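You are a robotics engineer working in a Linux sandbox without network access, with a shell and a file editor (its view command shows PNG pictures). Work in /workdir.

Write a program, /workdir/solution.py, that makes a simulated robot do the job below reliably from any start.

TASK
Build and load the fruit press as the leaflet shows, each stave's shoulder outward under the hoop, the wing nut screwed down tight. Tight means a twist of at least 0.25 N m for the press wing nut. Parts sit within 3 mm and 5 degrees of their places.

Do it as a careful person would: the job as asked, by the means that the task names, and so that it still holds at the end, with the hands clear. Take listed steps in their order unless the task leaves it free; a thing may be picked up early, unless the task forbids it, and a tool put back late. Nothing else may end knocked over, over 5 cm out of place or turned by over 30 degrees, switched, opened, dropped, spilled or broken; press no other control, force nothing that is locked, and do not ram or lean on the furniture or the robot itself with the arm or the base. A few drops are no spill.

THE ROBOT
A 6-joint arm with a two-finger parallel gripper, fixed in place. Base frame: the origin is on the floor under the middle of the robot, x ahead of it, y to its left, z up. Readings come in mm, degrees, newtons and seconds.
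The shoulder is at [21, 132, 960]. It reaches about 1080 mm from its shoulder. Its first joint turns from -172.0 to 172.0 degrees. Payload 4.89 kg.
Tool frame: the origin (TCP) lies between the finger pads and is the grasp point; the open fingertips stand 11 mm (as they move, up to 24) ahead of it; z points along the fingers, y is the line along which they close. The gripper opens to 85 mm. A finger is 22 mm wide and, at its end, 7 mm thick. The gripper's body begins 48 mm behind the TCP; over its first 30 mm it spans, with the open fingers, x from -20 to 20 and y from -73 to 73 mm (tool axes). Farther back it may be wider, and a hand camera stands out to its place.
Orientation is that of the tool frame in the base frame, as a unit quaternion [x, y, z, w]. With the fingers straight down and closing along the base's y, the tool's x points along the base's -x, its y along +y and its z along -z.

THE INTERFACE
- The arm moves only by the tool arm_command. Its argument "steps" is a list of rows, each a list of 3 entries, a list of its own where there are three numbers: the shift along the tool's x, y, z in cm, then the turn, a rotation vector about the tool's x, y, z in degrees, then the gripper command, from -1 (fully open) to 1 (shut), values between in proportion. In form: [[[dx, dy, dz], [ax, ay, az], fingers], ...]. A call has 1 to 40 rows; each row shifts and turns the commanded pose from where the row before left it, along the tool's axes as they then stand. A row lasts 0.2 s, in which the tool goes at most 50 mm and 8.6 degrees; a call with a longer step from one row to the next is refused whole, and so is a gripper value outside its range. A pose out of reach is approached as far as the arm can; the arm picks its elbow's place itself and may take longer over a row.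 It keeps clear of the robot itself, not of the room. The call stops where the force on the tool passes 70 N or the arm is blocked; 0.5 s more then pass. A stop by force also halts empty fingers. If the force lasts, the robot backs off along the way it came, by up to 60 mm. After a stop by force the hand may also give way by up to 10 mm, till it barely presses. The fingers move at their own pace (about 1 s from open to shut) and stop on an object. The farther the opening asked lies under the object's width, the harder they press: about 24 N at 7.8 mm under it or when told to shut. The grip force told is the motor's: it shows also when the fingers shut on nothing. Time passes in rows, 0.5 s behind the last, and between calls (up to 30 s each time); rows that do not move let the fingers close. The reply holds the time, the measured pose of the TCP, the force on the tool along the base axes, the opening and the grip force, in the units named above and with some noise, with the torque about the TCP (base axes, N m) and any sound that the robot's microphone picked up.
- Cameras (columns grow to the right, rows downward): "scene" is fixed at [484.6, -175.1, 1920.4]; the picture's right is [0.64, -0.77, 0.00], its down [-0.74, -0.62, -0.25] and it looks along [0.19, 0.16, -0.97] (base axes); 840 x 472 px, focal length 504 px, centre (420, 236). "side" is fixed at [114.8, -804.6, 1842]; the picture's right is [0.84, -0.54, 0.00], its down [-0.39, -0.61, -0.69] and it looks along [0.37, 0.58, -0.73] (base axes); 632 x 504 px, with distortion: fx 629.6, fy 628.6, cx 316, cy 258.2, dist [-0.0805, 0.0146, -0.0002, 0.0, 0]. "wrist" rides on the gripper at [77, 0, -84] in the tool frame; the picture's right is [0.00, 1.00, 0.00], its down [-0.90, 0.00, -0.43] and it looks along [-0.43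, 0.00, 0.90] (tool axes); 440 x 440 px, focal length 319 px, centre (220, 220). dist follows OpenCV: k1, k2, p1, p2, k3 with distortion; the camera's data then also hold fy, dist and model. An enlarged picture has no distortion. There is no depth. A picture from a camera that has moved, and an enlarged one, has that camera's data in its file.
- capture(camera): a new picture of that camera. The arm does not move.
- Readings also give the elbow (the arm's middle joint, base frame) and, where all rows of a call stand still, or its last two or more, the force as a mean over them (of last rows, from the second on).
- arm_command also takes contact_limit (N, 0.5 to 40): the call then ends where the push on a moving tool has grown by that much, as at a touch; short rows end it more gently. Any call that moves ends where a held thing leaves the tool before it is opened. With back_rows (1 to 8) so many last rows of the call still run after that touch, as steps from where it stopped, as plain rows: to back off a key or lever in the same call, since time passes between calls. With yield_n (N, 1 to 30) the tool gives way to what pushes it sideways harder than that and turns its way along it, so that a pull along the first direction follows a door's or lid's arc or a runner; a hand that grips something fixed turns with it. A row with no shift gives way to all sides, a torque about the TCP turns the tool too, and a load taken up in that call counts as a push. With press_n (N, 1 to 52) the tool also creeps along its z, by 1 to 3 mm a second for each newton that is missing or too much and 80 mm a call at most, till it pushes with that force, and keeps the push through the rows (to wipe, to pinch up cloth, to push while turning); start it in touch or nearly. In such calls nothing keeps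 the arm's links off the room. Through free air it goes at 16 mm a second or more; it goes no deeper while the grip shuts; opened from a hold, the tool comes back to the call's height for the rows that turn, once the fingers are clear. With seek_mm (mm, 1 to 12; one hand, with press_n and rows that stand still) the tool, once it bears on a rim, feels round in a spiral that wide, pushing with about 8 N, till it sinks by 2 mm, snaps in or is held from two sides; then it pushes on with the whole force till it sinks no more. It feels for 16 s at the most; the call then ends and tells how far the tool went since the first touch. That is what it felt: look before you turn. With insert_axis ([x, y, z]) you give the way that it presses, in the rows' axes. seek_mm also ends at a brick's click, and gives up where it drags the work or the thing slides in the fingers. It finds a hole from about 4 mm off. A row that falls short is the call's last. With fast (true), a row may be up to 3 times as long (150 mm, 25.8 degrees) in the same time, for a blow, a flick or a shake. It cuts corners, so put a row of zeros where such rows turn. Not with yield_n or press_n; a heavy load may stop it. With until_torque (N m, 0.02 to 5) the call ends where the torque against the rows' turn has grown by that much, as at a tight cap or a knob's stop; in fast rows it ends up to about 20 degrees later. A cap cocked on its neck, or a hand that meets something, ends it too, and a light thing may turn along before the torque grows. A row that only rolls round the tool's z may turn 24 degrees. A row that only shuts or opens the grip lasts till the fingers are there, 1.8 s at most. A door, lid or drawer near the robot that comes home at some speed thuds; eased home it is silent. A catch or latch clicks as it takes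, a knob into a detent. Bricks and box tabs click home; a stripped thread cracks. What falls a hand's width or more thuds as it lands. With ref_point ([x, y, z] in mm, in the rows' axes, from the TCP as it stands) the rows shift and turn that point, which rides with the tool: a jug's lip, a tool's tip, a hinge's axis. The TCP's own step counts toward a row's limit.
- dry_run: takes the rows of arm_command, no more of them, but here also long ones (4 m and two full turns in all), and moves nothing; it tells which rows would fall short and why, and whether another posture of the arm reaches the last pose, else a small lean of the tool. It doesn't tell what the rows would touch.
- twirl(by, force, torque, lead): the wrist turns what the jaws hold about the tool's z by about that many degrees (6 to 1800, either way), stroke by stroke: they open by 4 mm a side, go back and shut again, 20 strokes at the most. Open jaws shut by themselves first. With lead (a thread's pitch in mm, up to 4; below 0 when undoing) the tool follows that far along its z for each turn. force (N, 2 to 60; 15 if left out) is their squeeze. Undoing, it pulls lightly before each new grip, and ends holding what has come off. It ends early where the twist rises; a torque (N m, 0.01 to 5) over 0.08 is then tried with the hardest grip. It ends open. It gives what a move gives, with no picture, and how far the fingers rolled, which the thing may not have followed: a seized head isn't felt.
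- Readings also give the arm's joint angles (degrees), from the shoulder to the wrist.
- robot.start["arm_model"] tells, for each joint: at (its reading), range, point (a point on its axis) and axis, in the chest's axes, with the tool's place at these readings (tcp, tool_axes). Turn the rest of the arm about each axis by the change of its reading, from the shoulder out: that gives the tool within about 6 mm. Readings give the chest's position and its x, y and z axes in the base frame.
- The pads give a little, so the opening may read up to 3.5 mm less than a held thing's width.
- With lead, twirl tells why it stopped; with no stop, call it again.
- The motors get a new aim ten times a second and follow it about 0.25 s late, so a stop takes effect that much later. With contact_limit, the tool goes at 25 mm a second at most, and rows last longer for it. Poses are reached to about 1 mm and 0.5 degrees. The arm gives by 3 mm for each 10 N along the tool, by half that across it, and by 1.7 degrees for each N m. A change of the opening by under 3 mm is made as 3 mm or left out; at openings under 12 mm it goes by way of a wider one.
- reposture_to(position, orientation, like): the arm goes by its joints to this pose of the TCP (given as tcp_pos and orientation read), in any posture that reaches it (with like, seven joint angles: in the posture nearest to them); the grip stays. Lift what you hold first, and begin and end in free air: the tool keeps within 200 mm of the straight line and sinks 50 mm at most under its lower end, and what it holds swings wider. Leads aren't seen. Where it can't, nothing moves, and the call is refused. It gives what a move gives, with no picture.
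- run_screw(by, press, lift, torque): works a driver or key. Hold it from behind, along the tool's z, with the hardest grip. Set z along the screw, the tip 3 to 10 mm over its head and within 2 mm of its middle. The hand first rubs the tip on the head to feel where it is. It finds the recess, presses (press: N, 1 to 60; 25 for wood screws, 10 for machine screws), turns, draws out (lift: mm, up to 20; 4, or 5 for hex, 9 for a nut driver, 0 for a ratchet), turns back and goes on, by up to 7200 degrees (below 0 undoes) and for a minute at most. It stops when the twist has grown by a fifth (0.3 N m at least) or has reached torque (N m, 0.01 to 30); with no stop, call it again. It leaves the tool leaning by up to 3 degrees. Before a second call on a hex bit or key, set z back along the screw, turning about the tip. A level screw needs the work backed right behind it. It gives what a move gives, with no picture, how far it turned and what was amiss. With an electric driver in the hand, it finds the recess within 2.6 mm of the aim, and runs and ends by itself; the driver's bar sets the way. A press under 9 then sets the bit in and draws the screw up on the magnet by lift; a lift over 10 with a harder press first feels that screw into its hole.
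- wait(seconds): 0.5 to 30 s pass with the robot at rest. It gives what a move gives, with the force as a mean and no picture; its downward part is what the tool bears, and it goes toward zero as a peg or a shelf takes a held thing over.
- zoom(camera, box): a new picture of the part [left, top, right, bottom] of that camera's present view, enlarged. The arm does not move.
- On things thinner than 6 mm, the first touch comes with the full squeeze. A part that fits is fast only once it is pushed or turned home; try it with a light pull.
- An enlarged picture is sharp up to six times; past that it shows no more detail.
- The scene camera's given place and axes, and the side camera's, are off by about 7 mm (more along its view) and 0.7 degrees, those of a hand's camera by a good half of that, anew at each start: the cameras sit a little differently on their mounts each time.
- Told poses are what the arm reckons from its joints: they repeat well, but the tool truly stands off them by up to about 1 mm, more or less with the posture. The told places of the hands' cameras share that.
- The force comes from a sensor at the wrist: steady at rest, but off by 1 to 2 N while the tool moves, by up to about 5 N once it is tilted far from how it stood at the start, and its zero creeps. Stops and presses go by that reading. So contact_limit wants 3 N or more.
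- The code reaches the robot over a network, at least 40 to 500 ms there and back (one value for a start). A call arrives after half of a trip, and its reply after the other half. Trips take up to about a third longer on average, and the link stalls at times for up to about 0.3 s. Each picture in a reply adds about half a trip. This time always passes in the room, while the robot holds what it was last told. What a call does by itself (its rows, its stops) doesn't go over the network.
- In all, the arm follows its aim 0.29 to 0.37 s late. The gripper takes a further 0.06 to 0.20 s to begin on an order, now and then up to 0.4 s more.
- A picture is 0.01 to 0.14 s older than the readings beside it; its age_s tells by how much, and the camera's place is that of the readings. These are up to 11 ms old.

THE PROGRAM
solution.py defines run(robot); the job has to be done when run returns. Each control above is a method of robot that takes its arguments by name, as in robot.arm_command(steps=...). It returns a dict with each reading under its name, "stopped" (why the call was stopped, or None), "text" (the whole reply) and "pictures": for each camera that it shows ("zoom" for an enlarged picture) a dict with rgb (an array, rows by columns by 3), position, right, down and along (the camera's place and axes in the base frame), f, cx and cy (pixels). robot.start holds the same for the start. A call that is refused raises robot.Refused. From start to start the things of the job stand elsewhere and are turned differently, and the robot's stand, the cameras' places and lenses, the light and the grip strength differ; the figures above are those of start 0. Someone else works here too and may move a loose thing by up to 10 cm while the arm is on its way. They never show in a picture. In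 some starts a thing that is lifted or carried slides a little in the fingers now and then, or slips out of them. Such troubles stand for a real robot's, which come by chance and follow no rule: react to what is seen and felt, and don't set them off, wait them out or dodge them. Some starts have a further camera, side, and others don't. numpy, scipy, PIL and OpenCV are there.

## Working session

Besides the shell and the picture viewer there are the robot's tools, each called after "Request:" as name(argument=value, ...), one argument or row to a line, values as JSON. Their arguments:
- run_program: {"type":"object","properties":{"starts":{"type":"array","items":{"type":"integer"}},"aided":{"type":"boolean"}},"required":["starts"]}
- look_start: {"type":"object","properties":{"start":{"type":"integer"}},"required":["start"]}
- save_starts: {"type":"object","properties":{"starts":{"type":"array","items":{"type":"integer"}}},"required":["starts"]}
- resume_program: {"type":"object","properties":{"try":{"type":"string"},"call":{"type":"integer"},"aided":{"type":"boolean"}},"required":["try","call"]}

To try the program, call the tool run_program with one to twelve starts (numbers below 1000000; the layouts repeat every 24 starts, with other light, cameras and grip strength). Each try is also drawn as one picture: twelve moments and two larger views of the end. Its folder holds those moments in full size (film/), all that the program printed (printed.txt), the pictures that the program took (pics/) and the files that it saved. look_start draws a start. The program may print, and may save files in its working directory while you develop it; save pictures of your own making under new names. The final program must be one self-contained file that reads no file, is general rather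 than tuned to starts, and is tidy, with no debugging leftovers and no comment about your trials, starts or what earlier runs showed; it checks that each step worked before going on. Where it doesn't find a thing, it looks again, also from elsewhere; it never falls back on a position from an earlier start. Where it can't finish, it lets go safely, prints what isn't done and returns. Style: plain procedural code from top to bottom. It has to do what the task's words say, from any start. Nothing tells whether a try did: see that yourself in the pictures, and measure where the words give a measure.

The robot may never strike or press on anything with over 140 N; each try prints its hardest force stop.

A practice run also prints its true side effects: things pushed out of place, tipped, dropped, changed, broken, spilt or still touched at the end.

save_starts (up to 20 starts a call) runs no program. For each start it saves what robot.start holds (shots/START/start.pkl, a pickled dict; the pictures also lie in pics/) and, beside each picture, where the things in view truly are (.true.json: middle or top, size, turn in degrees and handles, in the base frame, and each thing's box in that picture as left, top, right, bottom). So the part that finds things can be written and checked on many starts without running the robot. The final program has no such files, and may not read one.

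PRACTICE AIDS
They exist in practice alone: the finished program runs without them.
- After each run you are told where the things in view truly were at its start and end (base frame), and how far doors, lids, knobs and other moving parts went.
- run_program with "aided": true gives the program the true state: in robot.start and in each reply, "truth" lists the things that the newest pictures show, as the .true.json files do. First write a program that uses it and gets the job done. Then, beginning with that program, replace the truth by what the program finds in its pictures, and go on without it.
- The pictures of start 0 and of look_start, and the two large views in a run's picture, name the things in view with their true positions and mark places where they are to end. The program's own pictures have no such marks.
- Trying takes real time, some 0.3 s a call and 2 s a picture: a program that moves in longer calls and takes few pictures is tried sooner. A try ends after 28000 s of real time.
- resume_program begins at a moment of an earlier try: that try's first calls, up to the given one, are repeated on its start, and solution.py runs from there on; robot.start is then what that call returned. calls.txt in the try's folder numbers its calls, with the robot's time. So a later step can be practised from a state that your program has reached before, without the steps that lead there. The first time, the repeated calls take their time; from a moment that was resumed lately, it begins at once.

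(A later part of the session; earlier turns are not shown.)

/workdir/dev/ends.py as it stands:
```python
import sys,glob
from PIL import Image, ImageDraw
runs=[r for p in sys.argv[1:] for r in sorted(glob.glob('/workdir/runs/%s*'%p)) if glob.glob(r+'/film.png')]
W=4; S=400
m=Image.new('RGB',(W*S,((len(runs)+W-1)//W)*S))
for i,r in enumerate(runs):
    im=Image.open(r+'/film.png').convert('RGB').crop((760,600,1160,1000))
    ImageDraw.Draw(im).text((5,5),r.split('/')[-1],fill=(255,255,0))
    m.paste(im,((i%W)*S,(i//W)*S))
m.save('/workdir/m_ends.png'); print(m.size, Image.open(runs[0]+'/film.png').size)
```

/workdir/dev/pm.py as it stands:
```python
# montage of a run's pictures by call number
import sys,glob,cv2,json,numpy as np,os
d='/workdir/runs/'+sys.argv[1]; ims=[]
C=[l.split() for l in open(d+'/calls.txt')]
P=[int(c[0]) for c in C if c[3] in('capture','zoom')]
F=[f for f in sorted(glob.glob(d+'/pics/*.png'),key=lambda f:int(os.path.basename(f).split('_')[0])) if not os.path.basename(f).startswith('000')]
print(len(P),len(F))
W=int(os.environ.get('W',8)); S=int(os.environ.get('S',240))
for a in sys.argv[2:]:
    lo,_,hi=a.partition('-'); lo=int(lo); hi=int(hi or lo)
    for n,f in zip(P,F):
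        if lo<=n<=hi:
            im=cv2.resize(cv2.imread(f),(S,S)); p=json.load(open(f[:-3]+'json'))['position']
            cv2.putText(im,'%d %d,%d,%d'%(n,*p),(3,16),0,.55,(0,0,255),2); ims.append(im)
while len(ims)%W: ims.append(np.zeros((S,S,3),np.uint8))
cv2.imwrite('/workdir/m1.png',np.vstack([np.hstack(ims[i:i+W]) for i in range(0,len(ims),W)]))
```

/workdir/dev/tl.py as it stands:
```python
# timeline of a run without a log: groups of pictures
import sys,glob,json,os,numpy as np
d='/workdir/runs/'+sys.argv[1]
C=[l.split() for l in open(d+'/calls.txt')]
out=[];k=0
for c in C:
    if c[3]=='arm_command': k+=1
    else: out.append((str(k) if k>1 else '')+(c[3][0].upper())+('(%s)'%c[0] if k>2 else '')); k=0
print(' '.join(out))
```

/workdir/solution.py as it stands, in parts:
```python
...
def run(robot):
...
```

Request:
run_program(
  starts=[233,235,236,237,238,239],
)

```text
start 233: the program ran to its end; ended at 1372 s after 520 calls; force stops 0; side effects: none; picture: runs/090_start233/film.png
truly, at the start (base frame, mm): oak stave middle [756.0, 340.0, 792.0], turned 97.0 degrees; oak stave middle [543.0, 2.0, 792.0], turned 117.0 degrees; oak stave middle [877.0, 114.0, 792.0], turned -145.0 degrees; oak stave middle [595.0, -39.0, 792.0], turned 56.0 degrees; oak stave middle [871.0, -136.0, 792.0], turned -131.0 degrees; oak stave middle [877.0, -61.0, 792.0], turned -154.0 degrees; oak stave middle [936.0, 197.0, 792.0], turned -102.0 degrees; oak stave middle [579.0, 52.0, 792.0], turned 13.0 degrees; oak stave middle [772.0, 298.0, 792.0], turned 34.0 degrees; oak stave middle [806.0, -23.0, 792.0], turned 102.0 degrees; pulp bundle middle [658.0, 39.0, 771.0], turned -79.0 degrees; half-moon board middle [607.0, 176.0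, 747.0], turned -107.0 degrees; pulp bundle middle [573.0, -118.0, 771.0], turned 133.0 degrees; half-moon board middle [641.0, 360.0, 747.0], turned 22.0 degrees; press block middle [562.0, -396.0, 751.0], turned -3.0 degrees; press block middle [613.0, -469.0, 751.0], turned 177.0 degrees
truly, at the end (base frame, mm): oak stave middle [710.0, -214.0, 835.0], turned -90.0 degrees; oak stave middle [649.0, -131.0, 834.0], turned 162.0 degrees; oak stave middle [649.0, -170.0, 834.0], turned -162.0 degrees; oak stave middle [747.0, -98.0, 834.0], turned 54.0 degrees; oak stave middle [771.0, -131.0, 834.0], turned 18.0 degrees; oak stave middle [673.0, -98.0, 835.0], turned 126.0 degrees; oak stave middle [673.0, -202.0, 834.0], turned -126.0 degrees; oak stave middle [770.0, -170.0, 835.0], turned -18.0 degrees; oak stave middle [748.0, -202.0, 834.0], turned -54.0 degrees; oak stave middle [710.0, -86.0, 834.0], turned 90.0 degrees; pulp bundle middle [710.0, -180.0, 813.0], turned -91.0 degrees; half-moon board middle [710.0, -181.0, 851.0], turned -90.0 degrees; pulp bundle middle [711.0, -121.0, 813.0], turned 88.0 degrees; half-moon board middle [711.0, -119.0, 851.0], turned 89.0 degrees; press block middle [689.0, -151.0, 869.0], turned 90.0 degrees; press block middle [731.0, -150.0, 869.0], turned -90.0 degrees
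The press is built and loaded, and its nut is tight.

start 235: the program ran to its end; ended at 1499 s after 591 calls; force stops 0; side effects: none; picture: runs/090_start235/film.png
truly, at the start (base frame, mm): oak stave middle [635.0, 165.0, 792.0], turned 167.0 degrees; oak stave middle [715.0, 38.0, 792.0], turned 80.0 degrees; oak stave middle [506.0, 96.0, 792.0], turned 58.0 degrees; oak stave middle [663.0, 39.0, 792.0], turned 32.0 degrees; oak stave middle [824.0, 134.0, 792.0], turned 78.0 degrees; oak stave middle [830.0, 191.0, 792.0], turned 26.0 degrees; oak stave middle [571.0, 37.0, 755.0], turned -150.0 degrees; oak stave middle [771.0, -18.0, 792.0], turned 88.0 degrees; oak stave middle [619.0, 106.0, 792.0], turned 57.0 degrees; oak stave middle [479.0, 154.0, 792.0], turned 104.0 degrees; pulp bundle middle [509.0, 1.0, 771.0], turned -11.0 degrees; half-moon board middle [534.0, 198.0, 747.0], turned 179.0 degrees; pulp bundle middle [849.0, 49.0, 771.0], turned 2.0 degrees; half-moon board middle [733.0, 436.0, 747.0], turned -179.0 degrees; press block middle [834.0, -181.0, 751.0], turned 125.0 degrees; press block middle [661.0, -303.0, 751.0], turned -54.0 degrees
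truly, at the end (base frame, mm): oak stave middle [660.0, -36.0, 835.0], turned 90.0 degrees; oak stave middle [721.0, -119.0, 834.0], turned -18.0 degrees; oak stave middle [660.0, -164.0, 835.0], turned -90.0 degrees; oak stave middle [721.0, -80.0, 834.0], turned 18.0 degrees; oak stave middle [622.0, -48.0, 834.0], turned 126.0 degrees; oak stave middle [599.0, -119.0, 834.0], turned -162.0 degrees; oak stave middle [622.0, -151.0, 834.0], turned -126.0 degrees; oak stave middle [698.0, -48.0, 834.0], turned 54.0 degrees; oak stave middle [698.0, -152.0, 834.0], turned -54.0 degrees; oak stave middle [599.0, -80.0, 834.0], turned 162.0 degrees; pulp bundle middle [660.0, -70.0, 813.0], turned 90.0 degrees; half-moon board middle [660.0, -69.0, 851.0], turned 91.0 degrees; pulp bundle middle [660.0, -129.0, 813.0], turned -90.0 degrees; half-moon board middle [661.0, -130.0, 851.0], turned -90.0 degrees; press block middle [681.0, -100.0, 869.0], turned 90.0 degrees; press block middle [640.0, -101.0, 869.0], turned -90.0 degrees
The press is built and loaded, and its nut is tight.

start 236: the program ran to its end; ended at 1507 s after 517 calls; force stops 0; side effects: none; picture: runs/090_start236/film.png
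truly, at the start (base frame, mm): oak stave middle [688.0, 179.0, 792.0], turned -29.0 degrees; oak stave middle [726.0, 116.0, 792.0], turned -6.0 degrees; oak stave middle [708.0, 448.0, 792.0], turned 42.0 degrees; oak stave middle [880.0, 87.0, 792.0], turned -117.0 degrees; oak stave middle [518.0, 248.0, 792.0], turned 45.0 degrees; oak stave middle [688.0, 338.0, 792.0], turned 86.0 degrees; oak stave middle [569.0, 403.0, 792.0], turned -173.0 degrees; oak stave middle [554.0, 302.0, 792.0], turned 149.0 degrees; oak stave middle [780.0, 106.0, 792.0], turned -21.0 degrees; oak stave middle [772.0, -94.0, 792.0], turned 59.0 degrees; pulp bundle middle [597.0, 174.0, 771.0], turned -67.0 degrees; half-moon board middle [559.0, 64.0, 747.0], turned 170.0 degrees; pulp bundle middle [624.0, 300.0, 771.0], turned 173.0 degrees; half-moon board middle [900.0, 367.0, 747.0], turned -170.0 degrees; press block middle [632.0, -249.0, 751.0], turned 33.0 degrees; press block middle [773.0, -435.0, 751.0], turned -163.0 degrees
truly, at the end (base frame, mm): oak stave middle [748.0, 52.0, 834.0], turned 54.0 degrees; oak stave middle [748.0, -52.0, 834.0], turned -54.0 degrees; oak stave middle [673.0, -52.0, 834.0], turned -126.0 degrees; oak stave middle [710.0, -64.0, 834.0], turned -90.0 degrees; oak stave middle [710.0, 64.0, 834.0], turned 90.0 degrees; oak stave middle [673.0, 52.0, 834.0], turned 126.0 degrees; oak stave middle [649.0, -20.0, 834.0], turned -162.0 degrees; oak stave middle [649.0, 19.0, 834.0], turned 162.0 degrees; oak stave middle [771.0, 20.0, 834.0], turned 18.0 degrees; oak stave middle [771.0, -19.0, 835.0], turned -18.0 degrees; pulp bundle middle [710.0, -29.0, 813.0], turned -90.0 degrees; half-moon board middle [709.0, 31.0, 851.0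], turned 91.0 degrees; pulp bundle middle [710.0, 29.0, 813.0], turned 89.0 degrees; half-moon board middle [711.0, -30.0, 851.0], turned -90.0 degrees; press block middle [689.0, 0.0, 869.0], turned 90.0 degrees; press block middle [711.0, -20.0, 891.0], turned -180.0 degrees
The press is built and loaded, and its nut is tight.

start 237: the program ran to its end; ended at 1369 s after 532 calls; force stops 0; side effects: none; picture: runs/090_start237/film.png
truly, at the start (base frame, mm): oak stave middle [821.0, 78.0, 792.0], turned 69.0 degrees; oak stave middle [601.0, -3.0, 792.0], turned -35.0 degrees; oak stave middle [578.0, 70.0, 792.0], turned 91.0 degrees; oak stave middle [760.0, -205.0, 792.0], turned 14.0 degrees; oak stave middle [1017.0, 219.0, 792.0], turned 112.0 degrees; oak stave middle [772.0, 58.0, 792.0], turned -130.0 degrees; oak stave middle [608.0, -49.0, 792.0], turned 83.0 degrees; oak stave middle [884.0, 80.0, 792.0], turned -64.0 degrees; oak stave middle [658.0, 186.0, 792.0], turned -89.0 degrees; oak stave middle [952.0, 320.0, 792.0], turned -148.0 degrees; pulp bundle middle [628.0, 278.0, 771.0], turned -180.0 degrees; half-moon board middle [729.0, 199.0, 747.0], turned -174.0 degrees; pulp bundle middle [769.0, 465.0, 771.0], turned -154.0 degrees; half-moon board middle [630.0, 424.0, 747.0], turned 136.0 degrees; press block middle [954.0, -141.0, 751.0], turned -92.0 degrees; press block middle [722.0, -272.0, 751.0], turned 180.0 degrees
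truly, at the end (base frame, mm): oak stave middle [760.0, 14.0, 835.0], turned 90.0 degrees; oak stave middle [699.0, -70.0, 834.0], turned -162.0 degrees; oak stave middle [821.0, -70.0, 834.0], turned -18.0 degrees; oak stave middle [798.0, 2.0, 834.0], turned 54.0 degrees; oak stave middle [797.0, -102.0, 835.0], turned -54.0 degrees; oak stave middle [722.0, 2.0, 834.0], turned 126.0 degrees; oak stave middle [699.0, -30.0, 834.0], turned 162.0 degrees; oak stave middle [821.0, -30.0, 835.0], turned 18.0 degrees; oak stave middle [722.0, -102.0, 835.0], turned -126.0 degrees; oak stave middle [760.0, -114.0, 835.0], turned -90.0 degrees; pulp bundle middle [759.0, -20.0, 813.0], turned 91.0 degrees; half-moon board middle [759.0, -19.0, 851.0], turned 90.0 degrees; pulp bundle middle [760.0, -79.0, 813.0], turned -91.0 degrees; half-moon board middle [760.0, -81.0, 851.0], turned -91.0 degrees; press block middle [781.0, -50.0, 869.0], turned -90.0 degrees; press block middle [739.0, -49.0, 869.0], turned -91.0 degrees
The press is built and loaded, and its nut is tight.

start 238: the program ran to its end; ended at 1890 s after 707 calls; force stops 0; side effects: none; picture: runs/090_start238/film.png
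truly, at the start (base frame, mm): oak stave middle [850.0, 18.0, 792.0], turned -125.0 degrees; oak stave middle [975.0, 319.0, 792.0], turned 6.0 degrees; oak stave middle [661.0, -18.0, 792.0], turned -98.0 degrees; oak stave middle [946.0, 34.0, 792.0], turned -170.0 degrees; oak stave middle [803.0, 27.0, 792.0], turned -18.0 degrees; oak stave middle [802.0, 357.0, 792.0], turned -71.0 degrees; oak stave middle [983.0, 142.0, 792.0], turned 151.0 degrees; oak stave middle [1007.0, -157.0, 747.0], turned 128.0 degrees; oak stave middle [624.0, 42.0, 792.0], turned -81.0 degrees; oak stave middle [972.0, -89.0, 755.0], turned 77.0 degrees; pulp bundle middle [721.0, 59.0, 771.0], turned 97.0 degrees; half-moon board middle [704.0, 145.0, 747.0], turned -99.0 degrees; pulp bundle middle [889.0, 430.0, 771.0], turned 140.0 degrees; half-moon board middle [680.0, 233.0, 747.0], turned -114.0 degrees; press block middle [742.0, -359.0, 751.0], turned -26.0 degrees; press block middle [797.0, -242.0, 751.0], turned 62.0 degrees
truly, at the end (base frame, mm): oak stave middle [810.0, -36.0, 834.0], turned 90.0 degrees; oak stave middle [847.0, -152.0, 835.0], turned -52.0 degrees; oak stave middle [772.0, -48.0, 835.0], turned 126.0 degrees; oak stave middle [749.0, -80.0, 834.0], turned 162.0 degrees; oak stave middle [847.0, -48.0, 834.0], turned 54.0 degrees; oak stave middle [772.0, -152.0, 834.0], turned -126.0 degrees; oak stave middle [871.0, -80.0, 834.0], turned 18.0 degrees; oak stave middle [871.0, -119.0, 834.0], turned -18.0 degrees; oak stave middle [749.0, -120.0, 834.0], turned -162.0 degrees; oak stave middle [810.0, -164.0, 834.0], turned -90.0 degrees; pulp bundle middle [810.0, -70.0, 813.0], turned 90.0 degrees; half-moon board middle [811.0, -131.0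, 851.0], turned -91.0 degrees; pulp bundle middle [809.0, -130.0, 813.0], turned -91.0 degrees; half-moon board middle [808.0, -69.0, 851.0], turned 90.0 degrees; press block middle [810.0, -121.0, 891.0], turned 0.0 degrees; press block middle [788.0, -100.0, 869.0], turned 90.0 degrees
The press is built and loaded, and its nut is tight.

start 239: the program ran to its end; ended at 1651 s after 577 calls; force stops 0; side effects: none; picture: runs/090_start239/film.png
truly, at the start (base frame, mm): oak stave middle [574.0, 517.0, 792.0], turned -127.0 degrees; oak stave middle [166.0, 485.0, 792.0], turned 99.0 degrees; oak stave middle [180.0, 734.0, 792.0], turned -166.0 degrees; oak stave middle [261.0, 580.0, 792.0], turned 146.0 degrees; oak stave middle [628.0, 464.0, 792.0], turned -58.0 degrees; oak stave middle [409.0, 814.0, 792.0], turned -104.0 degrees; oak stave middle [239.0, 527.0, 792.0], turned 78.0 degrees; oak stave middle [432.0, 738.0, 792.0], turned 53.0 degrees; oak stave middle [488.0, 711.0, 792.0], turned 38.0 degrees; oak stave middle [621.0, 390.0, 792.0], turned 89.0 degrees; pulp bundle middle [386.0, 418.0, 771.0], turned -52.0 degrees; half-moon board middle [247.0, 390.0, 747.0], turned 54.0 degrees; pulp bundle middle [98.0, 624.0, 771.0], turned 141.0 degrees; half-moon board middle [143.0, 561.0, 747.0], turned -44.0 degrees; press block middle [349.0, 268.0, 751.0], turned -75.0 degrees; press block middle [615.0, 76.0, 751.0], turned 178.0 degrees
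truly, at the end (base frame, mm): oak stave middle [492.0, 424.0, 834.0], turned 99.0 degrees; oak stave middle [438.0, 370.0, 835.0], turned 171.0 degrees; oak stave middle [512.0, 297.0, 834.0], turned -81.0 degrees; oak stave middle [457.0, 406.0, 834.0], turned 135.0 degrees; oak stave middle [531.0, 418.0, 834.0], turned 63.0 degrees; oak stave middle [473.0, 304.0, 834.0], turned -117.0 degrees; oak stave middle [565.0, 351.0, 835.0], turned -9.0 degrees; oak stave middle [444.0, 332.0, 834.0], turned -153.0 degrees; oak stave middle [547.0, 315.0, 834.0], turned -45.0 degrees; oak stave middle [559.0, 390.0, 834.0], turned 27.0 degrees; pulp bundle middle [482.0, 382.0, 813.0], turned 136.0 degrees; half-moon board middle [480.0, 384.0, 851.0], turned 135.0 degrees; pulp bundle middle [523.0, 341.0, 813.0], turned -45.0 degrees; half-moon board middle [525.0, 339.0, 851.0], turned -45.0 degrees; press block middle [488.0, 345.0, 869.0], turned -45.0 degrees; press block middle [517.0, 346.0, 891.0], turned -135.0 degrees
The press is built and loaded, and its nut is tight.
```

```bash
cd /workdir; cmp solution.py dev/final_087.py && echo "solution = final_087"; python dev/ends.py 089 090; python - <<'E'
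import subprocess,glob,re,os
for r in sorted(glob.glob('runs/08[789]_*')+glob.glob('runs/090_*')):
    t=subprocess.run(['python','dev/tl.py',os.path.basename(r)],capture_output=True,text=True).stdout
    drops=re.findall(r'3C\((\d+)\) (\d+)C\((\d+)\)',t)
    late=re.findall(r'\d?Z(?:\(\d+\))? \d+C\((\d+)\) C C (?:Z|C C C|2C)',t)
    print(r[5:],'lost in carry',drops,'missed',re.findall(r'C 6C\((\d+)\)',t),'other looks',late)
E
for r in runs/089_start217 runs/089_start224 runs/089_start230 runs/090_start235 runs/090_start238 runs/090_start239; do echo == $r; python dev/tl.py $(basename $r); done
```

```text
solution = final_087
(1600, 1200) (1280, 1000)
087_start216 lost in carry [('171', '5', '177'), ('301', '5', '307'), ('567', '7', '575')] missed ['102'] other looks ['365']
087_start219 lost in carry [] missed [] other looks []
087_start225 lost in carry [] missed [] other looks []
087_start227 lost in carry [('120', '5', '126'), ('161', '5', '167'), ('189', '5', '195'), ('382', '5', '388')] missed [] other looks ['260']
087_start231 lost in carry [('488', '5', '494')] missed [] other looks []
087_start234 lost in carry [] missed ['383'] other looks []
088_start220 lost in carry [] missed [] other looks []
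088_start221 lost in carry [] missed [] other looks []
088_start222 lost in carry [] missed ['60'] other looks []
088_start223 lost in carry [] missed [] other looks []
088_start226 lost in carry [('375', '5', '381')] missed [] other looks []
088_start228 lost in carry [] missed [] other looks []
089_start217 lost in carry [('227', '5', '233'), ('376', '6', '383')] missed [] other looks []
089_start218 lost in carry [] missed ['389'] other looks []
089_start224 lost in carry [('99', '5', '105')] missed [] other looks []
089_start229 lost in carry [] missed ['60'] other looks []
089_start230 lost in carry [] missed ['392'] other looks []
089_start232 lost in carry [] missed [] other looks []
090_start233 lost in carry [] missed [] other looks []
090_start235 lost in carry [('378', '5', '384')] missed [] other looks ['209']
090_start236 lost in carry [] missed [] other looks []
090_start237 lost in carry [] missed [] other looks []
090_start238 lost in carry [] missed [] other looks ['176', '218', '359', '384']
090_start239 lost in carry [('123', '5', '129')] missed ['439'] other looks []
== runs/089_start217
2C C C Z Z Z Z Z Z Z Z C C C C C C C C C C C C C C C 3C(57) 2Z 5Z(66) Z C C C 3C(78) 2Z 5Z(87) Z C C C 3C(99) 2Z 5Z(108) Z C C C 3C(120) 2Z 5C(129) C C 3C(137) 3Z(141) 5Z(147) Z C C C 3C(159) 2Z 5C(168) C C 3C(176) 2Z 5C(185) C C 3C(193) 2Z 5C(202) C C 3C(210) 2Z 5C(219) C C 3C(227) 5C(233) C C C C C C C C C 3C(255) 2Z 5C(264) C C 3C(272) 2Z 5C(281) C C 3C(289) 3Z(293) 2Z 3Z(300) 3Z(304) 3Z(308) 3Z(312) 3Z(316) 3Z(320) 4Z(325) Z Z Z C C C 3C(341) 2Z 5C(350) C C 3C(358) 3Z(362) 5C(368) C C 3C(376) 6C(383) C C C C C 3C(397) 2Z 5C(406) C C C 2C 3C(419) 2Z 5C(428) C C C C 3C(440) 2Z 5C(449) C C 3C(457) 3Z(461) 5Z(467) Z Z Z C C C 3C(483) 2Z 6Z(493) Z C C C C C 3C(509) 2Z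 5Z(518) Z C C C C C 3C(534) 2Z 5Z(543) Z C C C 3C(555) 3Z(559) 5Z(565) Z C C C 3C(577) 2Z 5Z(586) Z C C C 3C(598) 2Z
== runs/089_start224
2C C C Z Z Z Z Z Z Z Z C C C C C C C C C C C C C C C 3C(57) 2Z 5Z(66) Z C C C 3C(78) 2Z 5Z(87) Z C C C 3C(99) 5C(105) C C C C C 3C(119) 2Z 5Z(128) Z C C C 3C(140) 3Z(144) 5Z(150) Z C C C 3C(162) 2Z 5C(171) C C 3C(179) 2Z 5C(188) C C 3C(196) 2Z 5C(205) C C 3C(213) 2Z 5C(222) C C 3C(230) 2Z 5C(239) C C 3C(247) 2Z 5C(256) C C 3C(264) 2Z 5C(273) C C 3C(281) 3Z(285) 3Z(289) 3Z(293) 3Z(297) 5C(303) C C 3C(311) 3Z(315) 5C(321) C C 3C(329) 3Z(333) 5Z(339) Z Z Z C C C 3C(355) 2Z 6Z(365) Z C C C C C 3C(381) 2Z 5Z(390) Z C C C 3C(402) 2Z 5Z(411) Z C C C 3C(423) 2Z 5Z(432) Z C C C 3C(444) 2Z 5Z(453) Z C C C 3C(465) 3Z(469)
== runs/089_start230
2C C C Z Z Z Z Z Z Z Z C C C C C C C C C C C C C C C 3C(57) 2Z 5Z(66) Z C C C 3C(78) 2Z 5Z(87) Z C C C 3C(99) 2Z 5Z(108) Z C C C 3C(120) 3Z(124) 5Z(130) Z C C C 3C(142) 2Z 5C(151) C C 3C(159) 2Z 5C(168) C C 3C(176) 2Z 5C(185) C C 3C(193) 2Z 5C(202) C C 3C(210) 2Z 5C(219) C C 3C(227) 2Z 5C(236) C C 3C(244) 2Z 5C(253) C C 3C(261) 3Z(265) 5C(271) C C 3C(279) 2Z 5C(288) C C 3C(296) 2Z 5Z(305) Z Z Z C C C 3C(321) 2Z 2Z 2Z 5Z(336) Z Z Z C C C 3C(352) 3Z(356) 2Z 3Z(363) 5Z(369) Z Z Z C C C C C 6C(392) C C C C 3C(404) 3Z(408) 2Z 3Z(415) 5Z(421) Z Z Z C C C 3C(437) 3Z(441) 2Z 3Z(448) 5Z(454) Z Z Z C C C C C C C 3C(478) 3Z(482) 2Z 3Z(489) 5Z(495) Z Z Z C C C 3C(511) 3Z(515) 5Z(521) Z C C C 3C(533) 2Z 5Z(542) Z C C C 3C(554) 2Z 5Z(563) Z C C C 3C(575) 2Z 5Z(584) Z C C C 3C(596) 3Z(600) 5Z(606) Z C C C 3C(618) 2Z
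== runs/090_start235
2C C C Z Z Z Z Z Z Z Z C C C C C C C C C C C C C C C 3C(57) 2Z 5Z(66) Z C C C 3C(78) 2Z 5Z(87) Z Z Z Z Z C 3C(103) 6Z(110) Z C C C 3C(122) 3Z(126) 5Z(132) Z C C C 3C(144) 3Z(148) 5Z(154) Z C C C 3C(166) 2Z 5C(175) C C 3C(183) 2Z 5C(192) C C 3C(200) 2Z 5C(209) C C C C C C 3C(225) 2Z 5C(234) C C 3C(242) 3Z(246) 5C(252) C C 3C(260) 2Z 5C(269) C C 3C(277) 3Z(281) 5C(287) C 2C 3C(296) 2Z 5C(305) C C 3C(313) 2Z 5C(322) C C C C 3C(334) 3Z(338) 5C(344) C C 3C(352) 3Z(356) 5Z(362) Z Z Z C C C 3C(378) 5C(384) C C C C C 3C(398) 2Z 6Z(408) Z C C C 3C(420) 2Z 5Z(429) Z C C C 3C(441) 2Z 5Z(450) Z C C C 3C(462) 2Z 5Z(471) Z C C C 3C(483) 3Z(487) 5Z(493) Z C C C 3C(505) 2Z
== runs/090_start238
2C C C Z Z Z Z Z Z Z Z C C C C C C C C C C C C C C C 3C(57) 2Z 5Z(66) Z C C C 3C(78) 3Z(82) 5Z(88) Z C C C 3C(100) 2Z 5Z(109) Z C C C 3C(121) 2Z 5Z(130) Z Z Z Z Z C C C 3C(150) 2Z 5C(159) C C 3C(167) 2Z 5C(176) C C C C C C 3C(192) 2Z 5C(201) C C 3C(209) 2Z 5C(218) C C C C C C 3C(234) 2Z 5C(243) C C 3C(251) 2Z 5C(260) C C 3C(268) 2Z 5C(277) C C 3C(285) 3Z(289) 5C(295) C C C 7C(309) C C C C C C C 3C(327) 3Z(331) 5C(337) C C C 2C 3C(350) 2Z 5C(359) C C C C C C 3C(375) 2Z 5C(384) C C C C C C 3C(400) 2Z 5C(409) C C 3C(417) 2Z 5C(426) C C C C 3C(438) 2Z 5C(447) C C C C 3C(459) 2Z 5C(468) C C 3C(476) 3Z(480) 5Z(486) Z Z Z C C C 3C(502) 3Z(506) 5C(512) C C 3C(520) 3Z(524) 6Z(531) Z C C C 3C(543) 2Z 5Z(552) Z C C C 3C(564) 2Z 5Z(573) Z C C C 3C(585) 2Z 5Z(594) Z C C C 3C(606) 3Z(610) 5Z(616) Z C C C 3C(628) 3Z(632)
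== runs/090_start239
2C C C Z Z Z Z Z Z Z Z C C C C C C C C C C C C C C C 3C(57) 4Z(62) 5Z(68) Z C C C 3C(80) 3Z(84) 5Z(90) Z C C C 3C(102) 2Z 5Z(111) Z C C C 3C(123) 5C(129) C C C C C 3C(143) 3Z(147) 5Z(153) Z C C C 3C(165) 2Z 5C(174) C C 3C(182) 2Z 5C(191) C C 3C(199) 3Z(203) 5C(209) C C 3C(217) 2Z 5C(226) C C 3C(234) 2Z 5C(243) C C 3C(251) 2Z 5C(260) C C 3C(268) 3Z(272) 5C(278) C C 3C(286) 2Z 5C(295) C C 3C(303) 3Z(307) 3Z(311) 5C(317) C C 3C(325) 3Z(329) 5Z(335) Z Z Z C C C 3C(351) 2Z 6Z(361) Z C C C 3C(373) 2Z 5Z(382) Z C C C 3C(394) 2Z 5Z(403) Z C C C 3C(415) 2Z 5Z(424) Z C C C 6C(439) C C C C 3C(451) 2Z 5Z(460) Z C C C 3C(472) 2Z
```

View /workdir/m_ends.png

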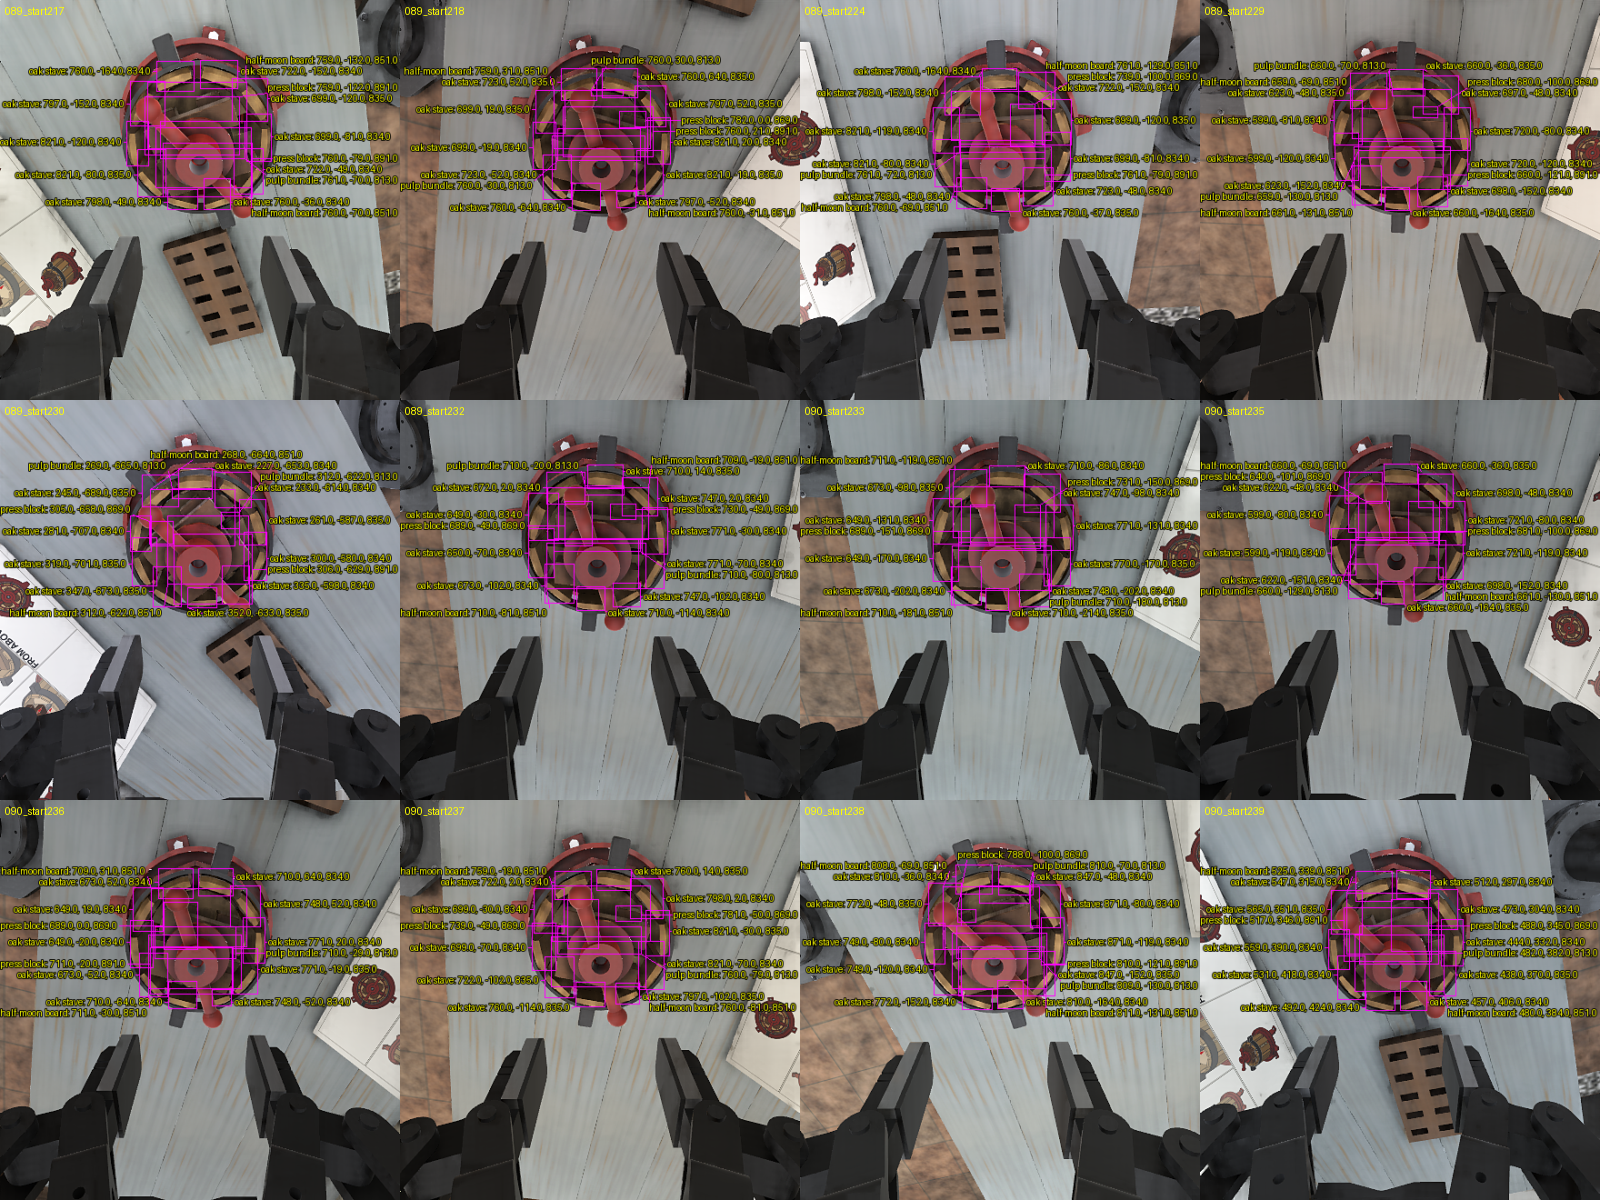

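```bash
cd /workdir; export S=200 W=8; python dev/pm.py 089_start230 317-523; cp m1.png m_230.png; python dev/pm.py 089_start217 227-237 289-341 376-387; cp m1.png m_217.png; S=320 W=5 python dev/pm.py 089_start224 87-89 99-105 150-152 281-297 339-345 365-367; cp m1.png m_224.png; python dev/pm.py 090_start238 293-350 498-533; cp m1.png m_238.png
```

```text
211 211
202 202
157 157
215 215
```

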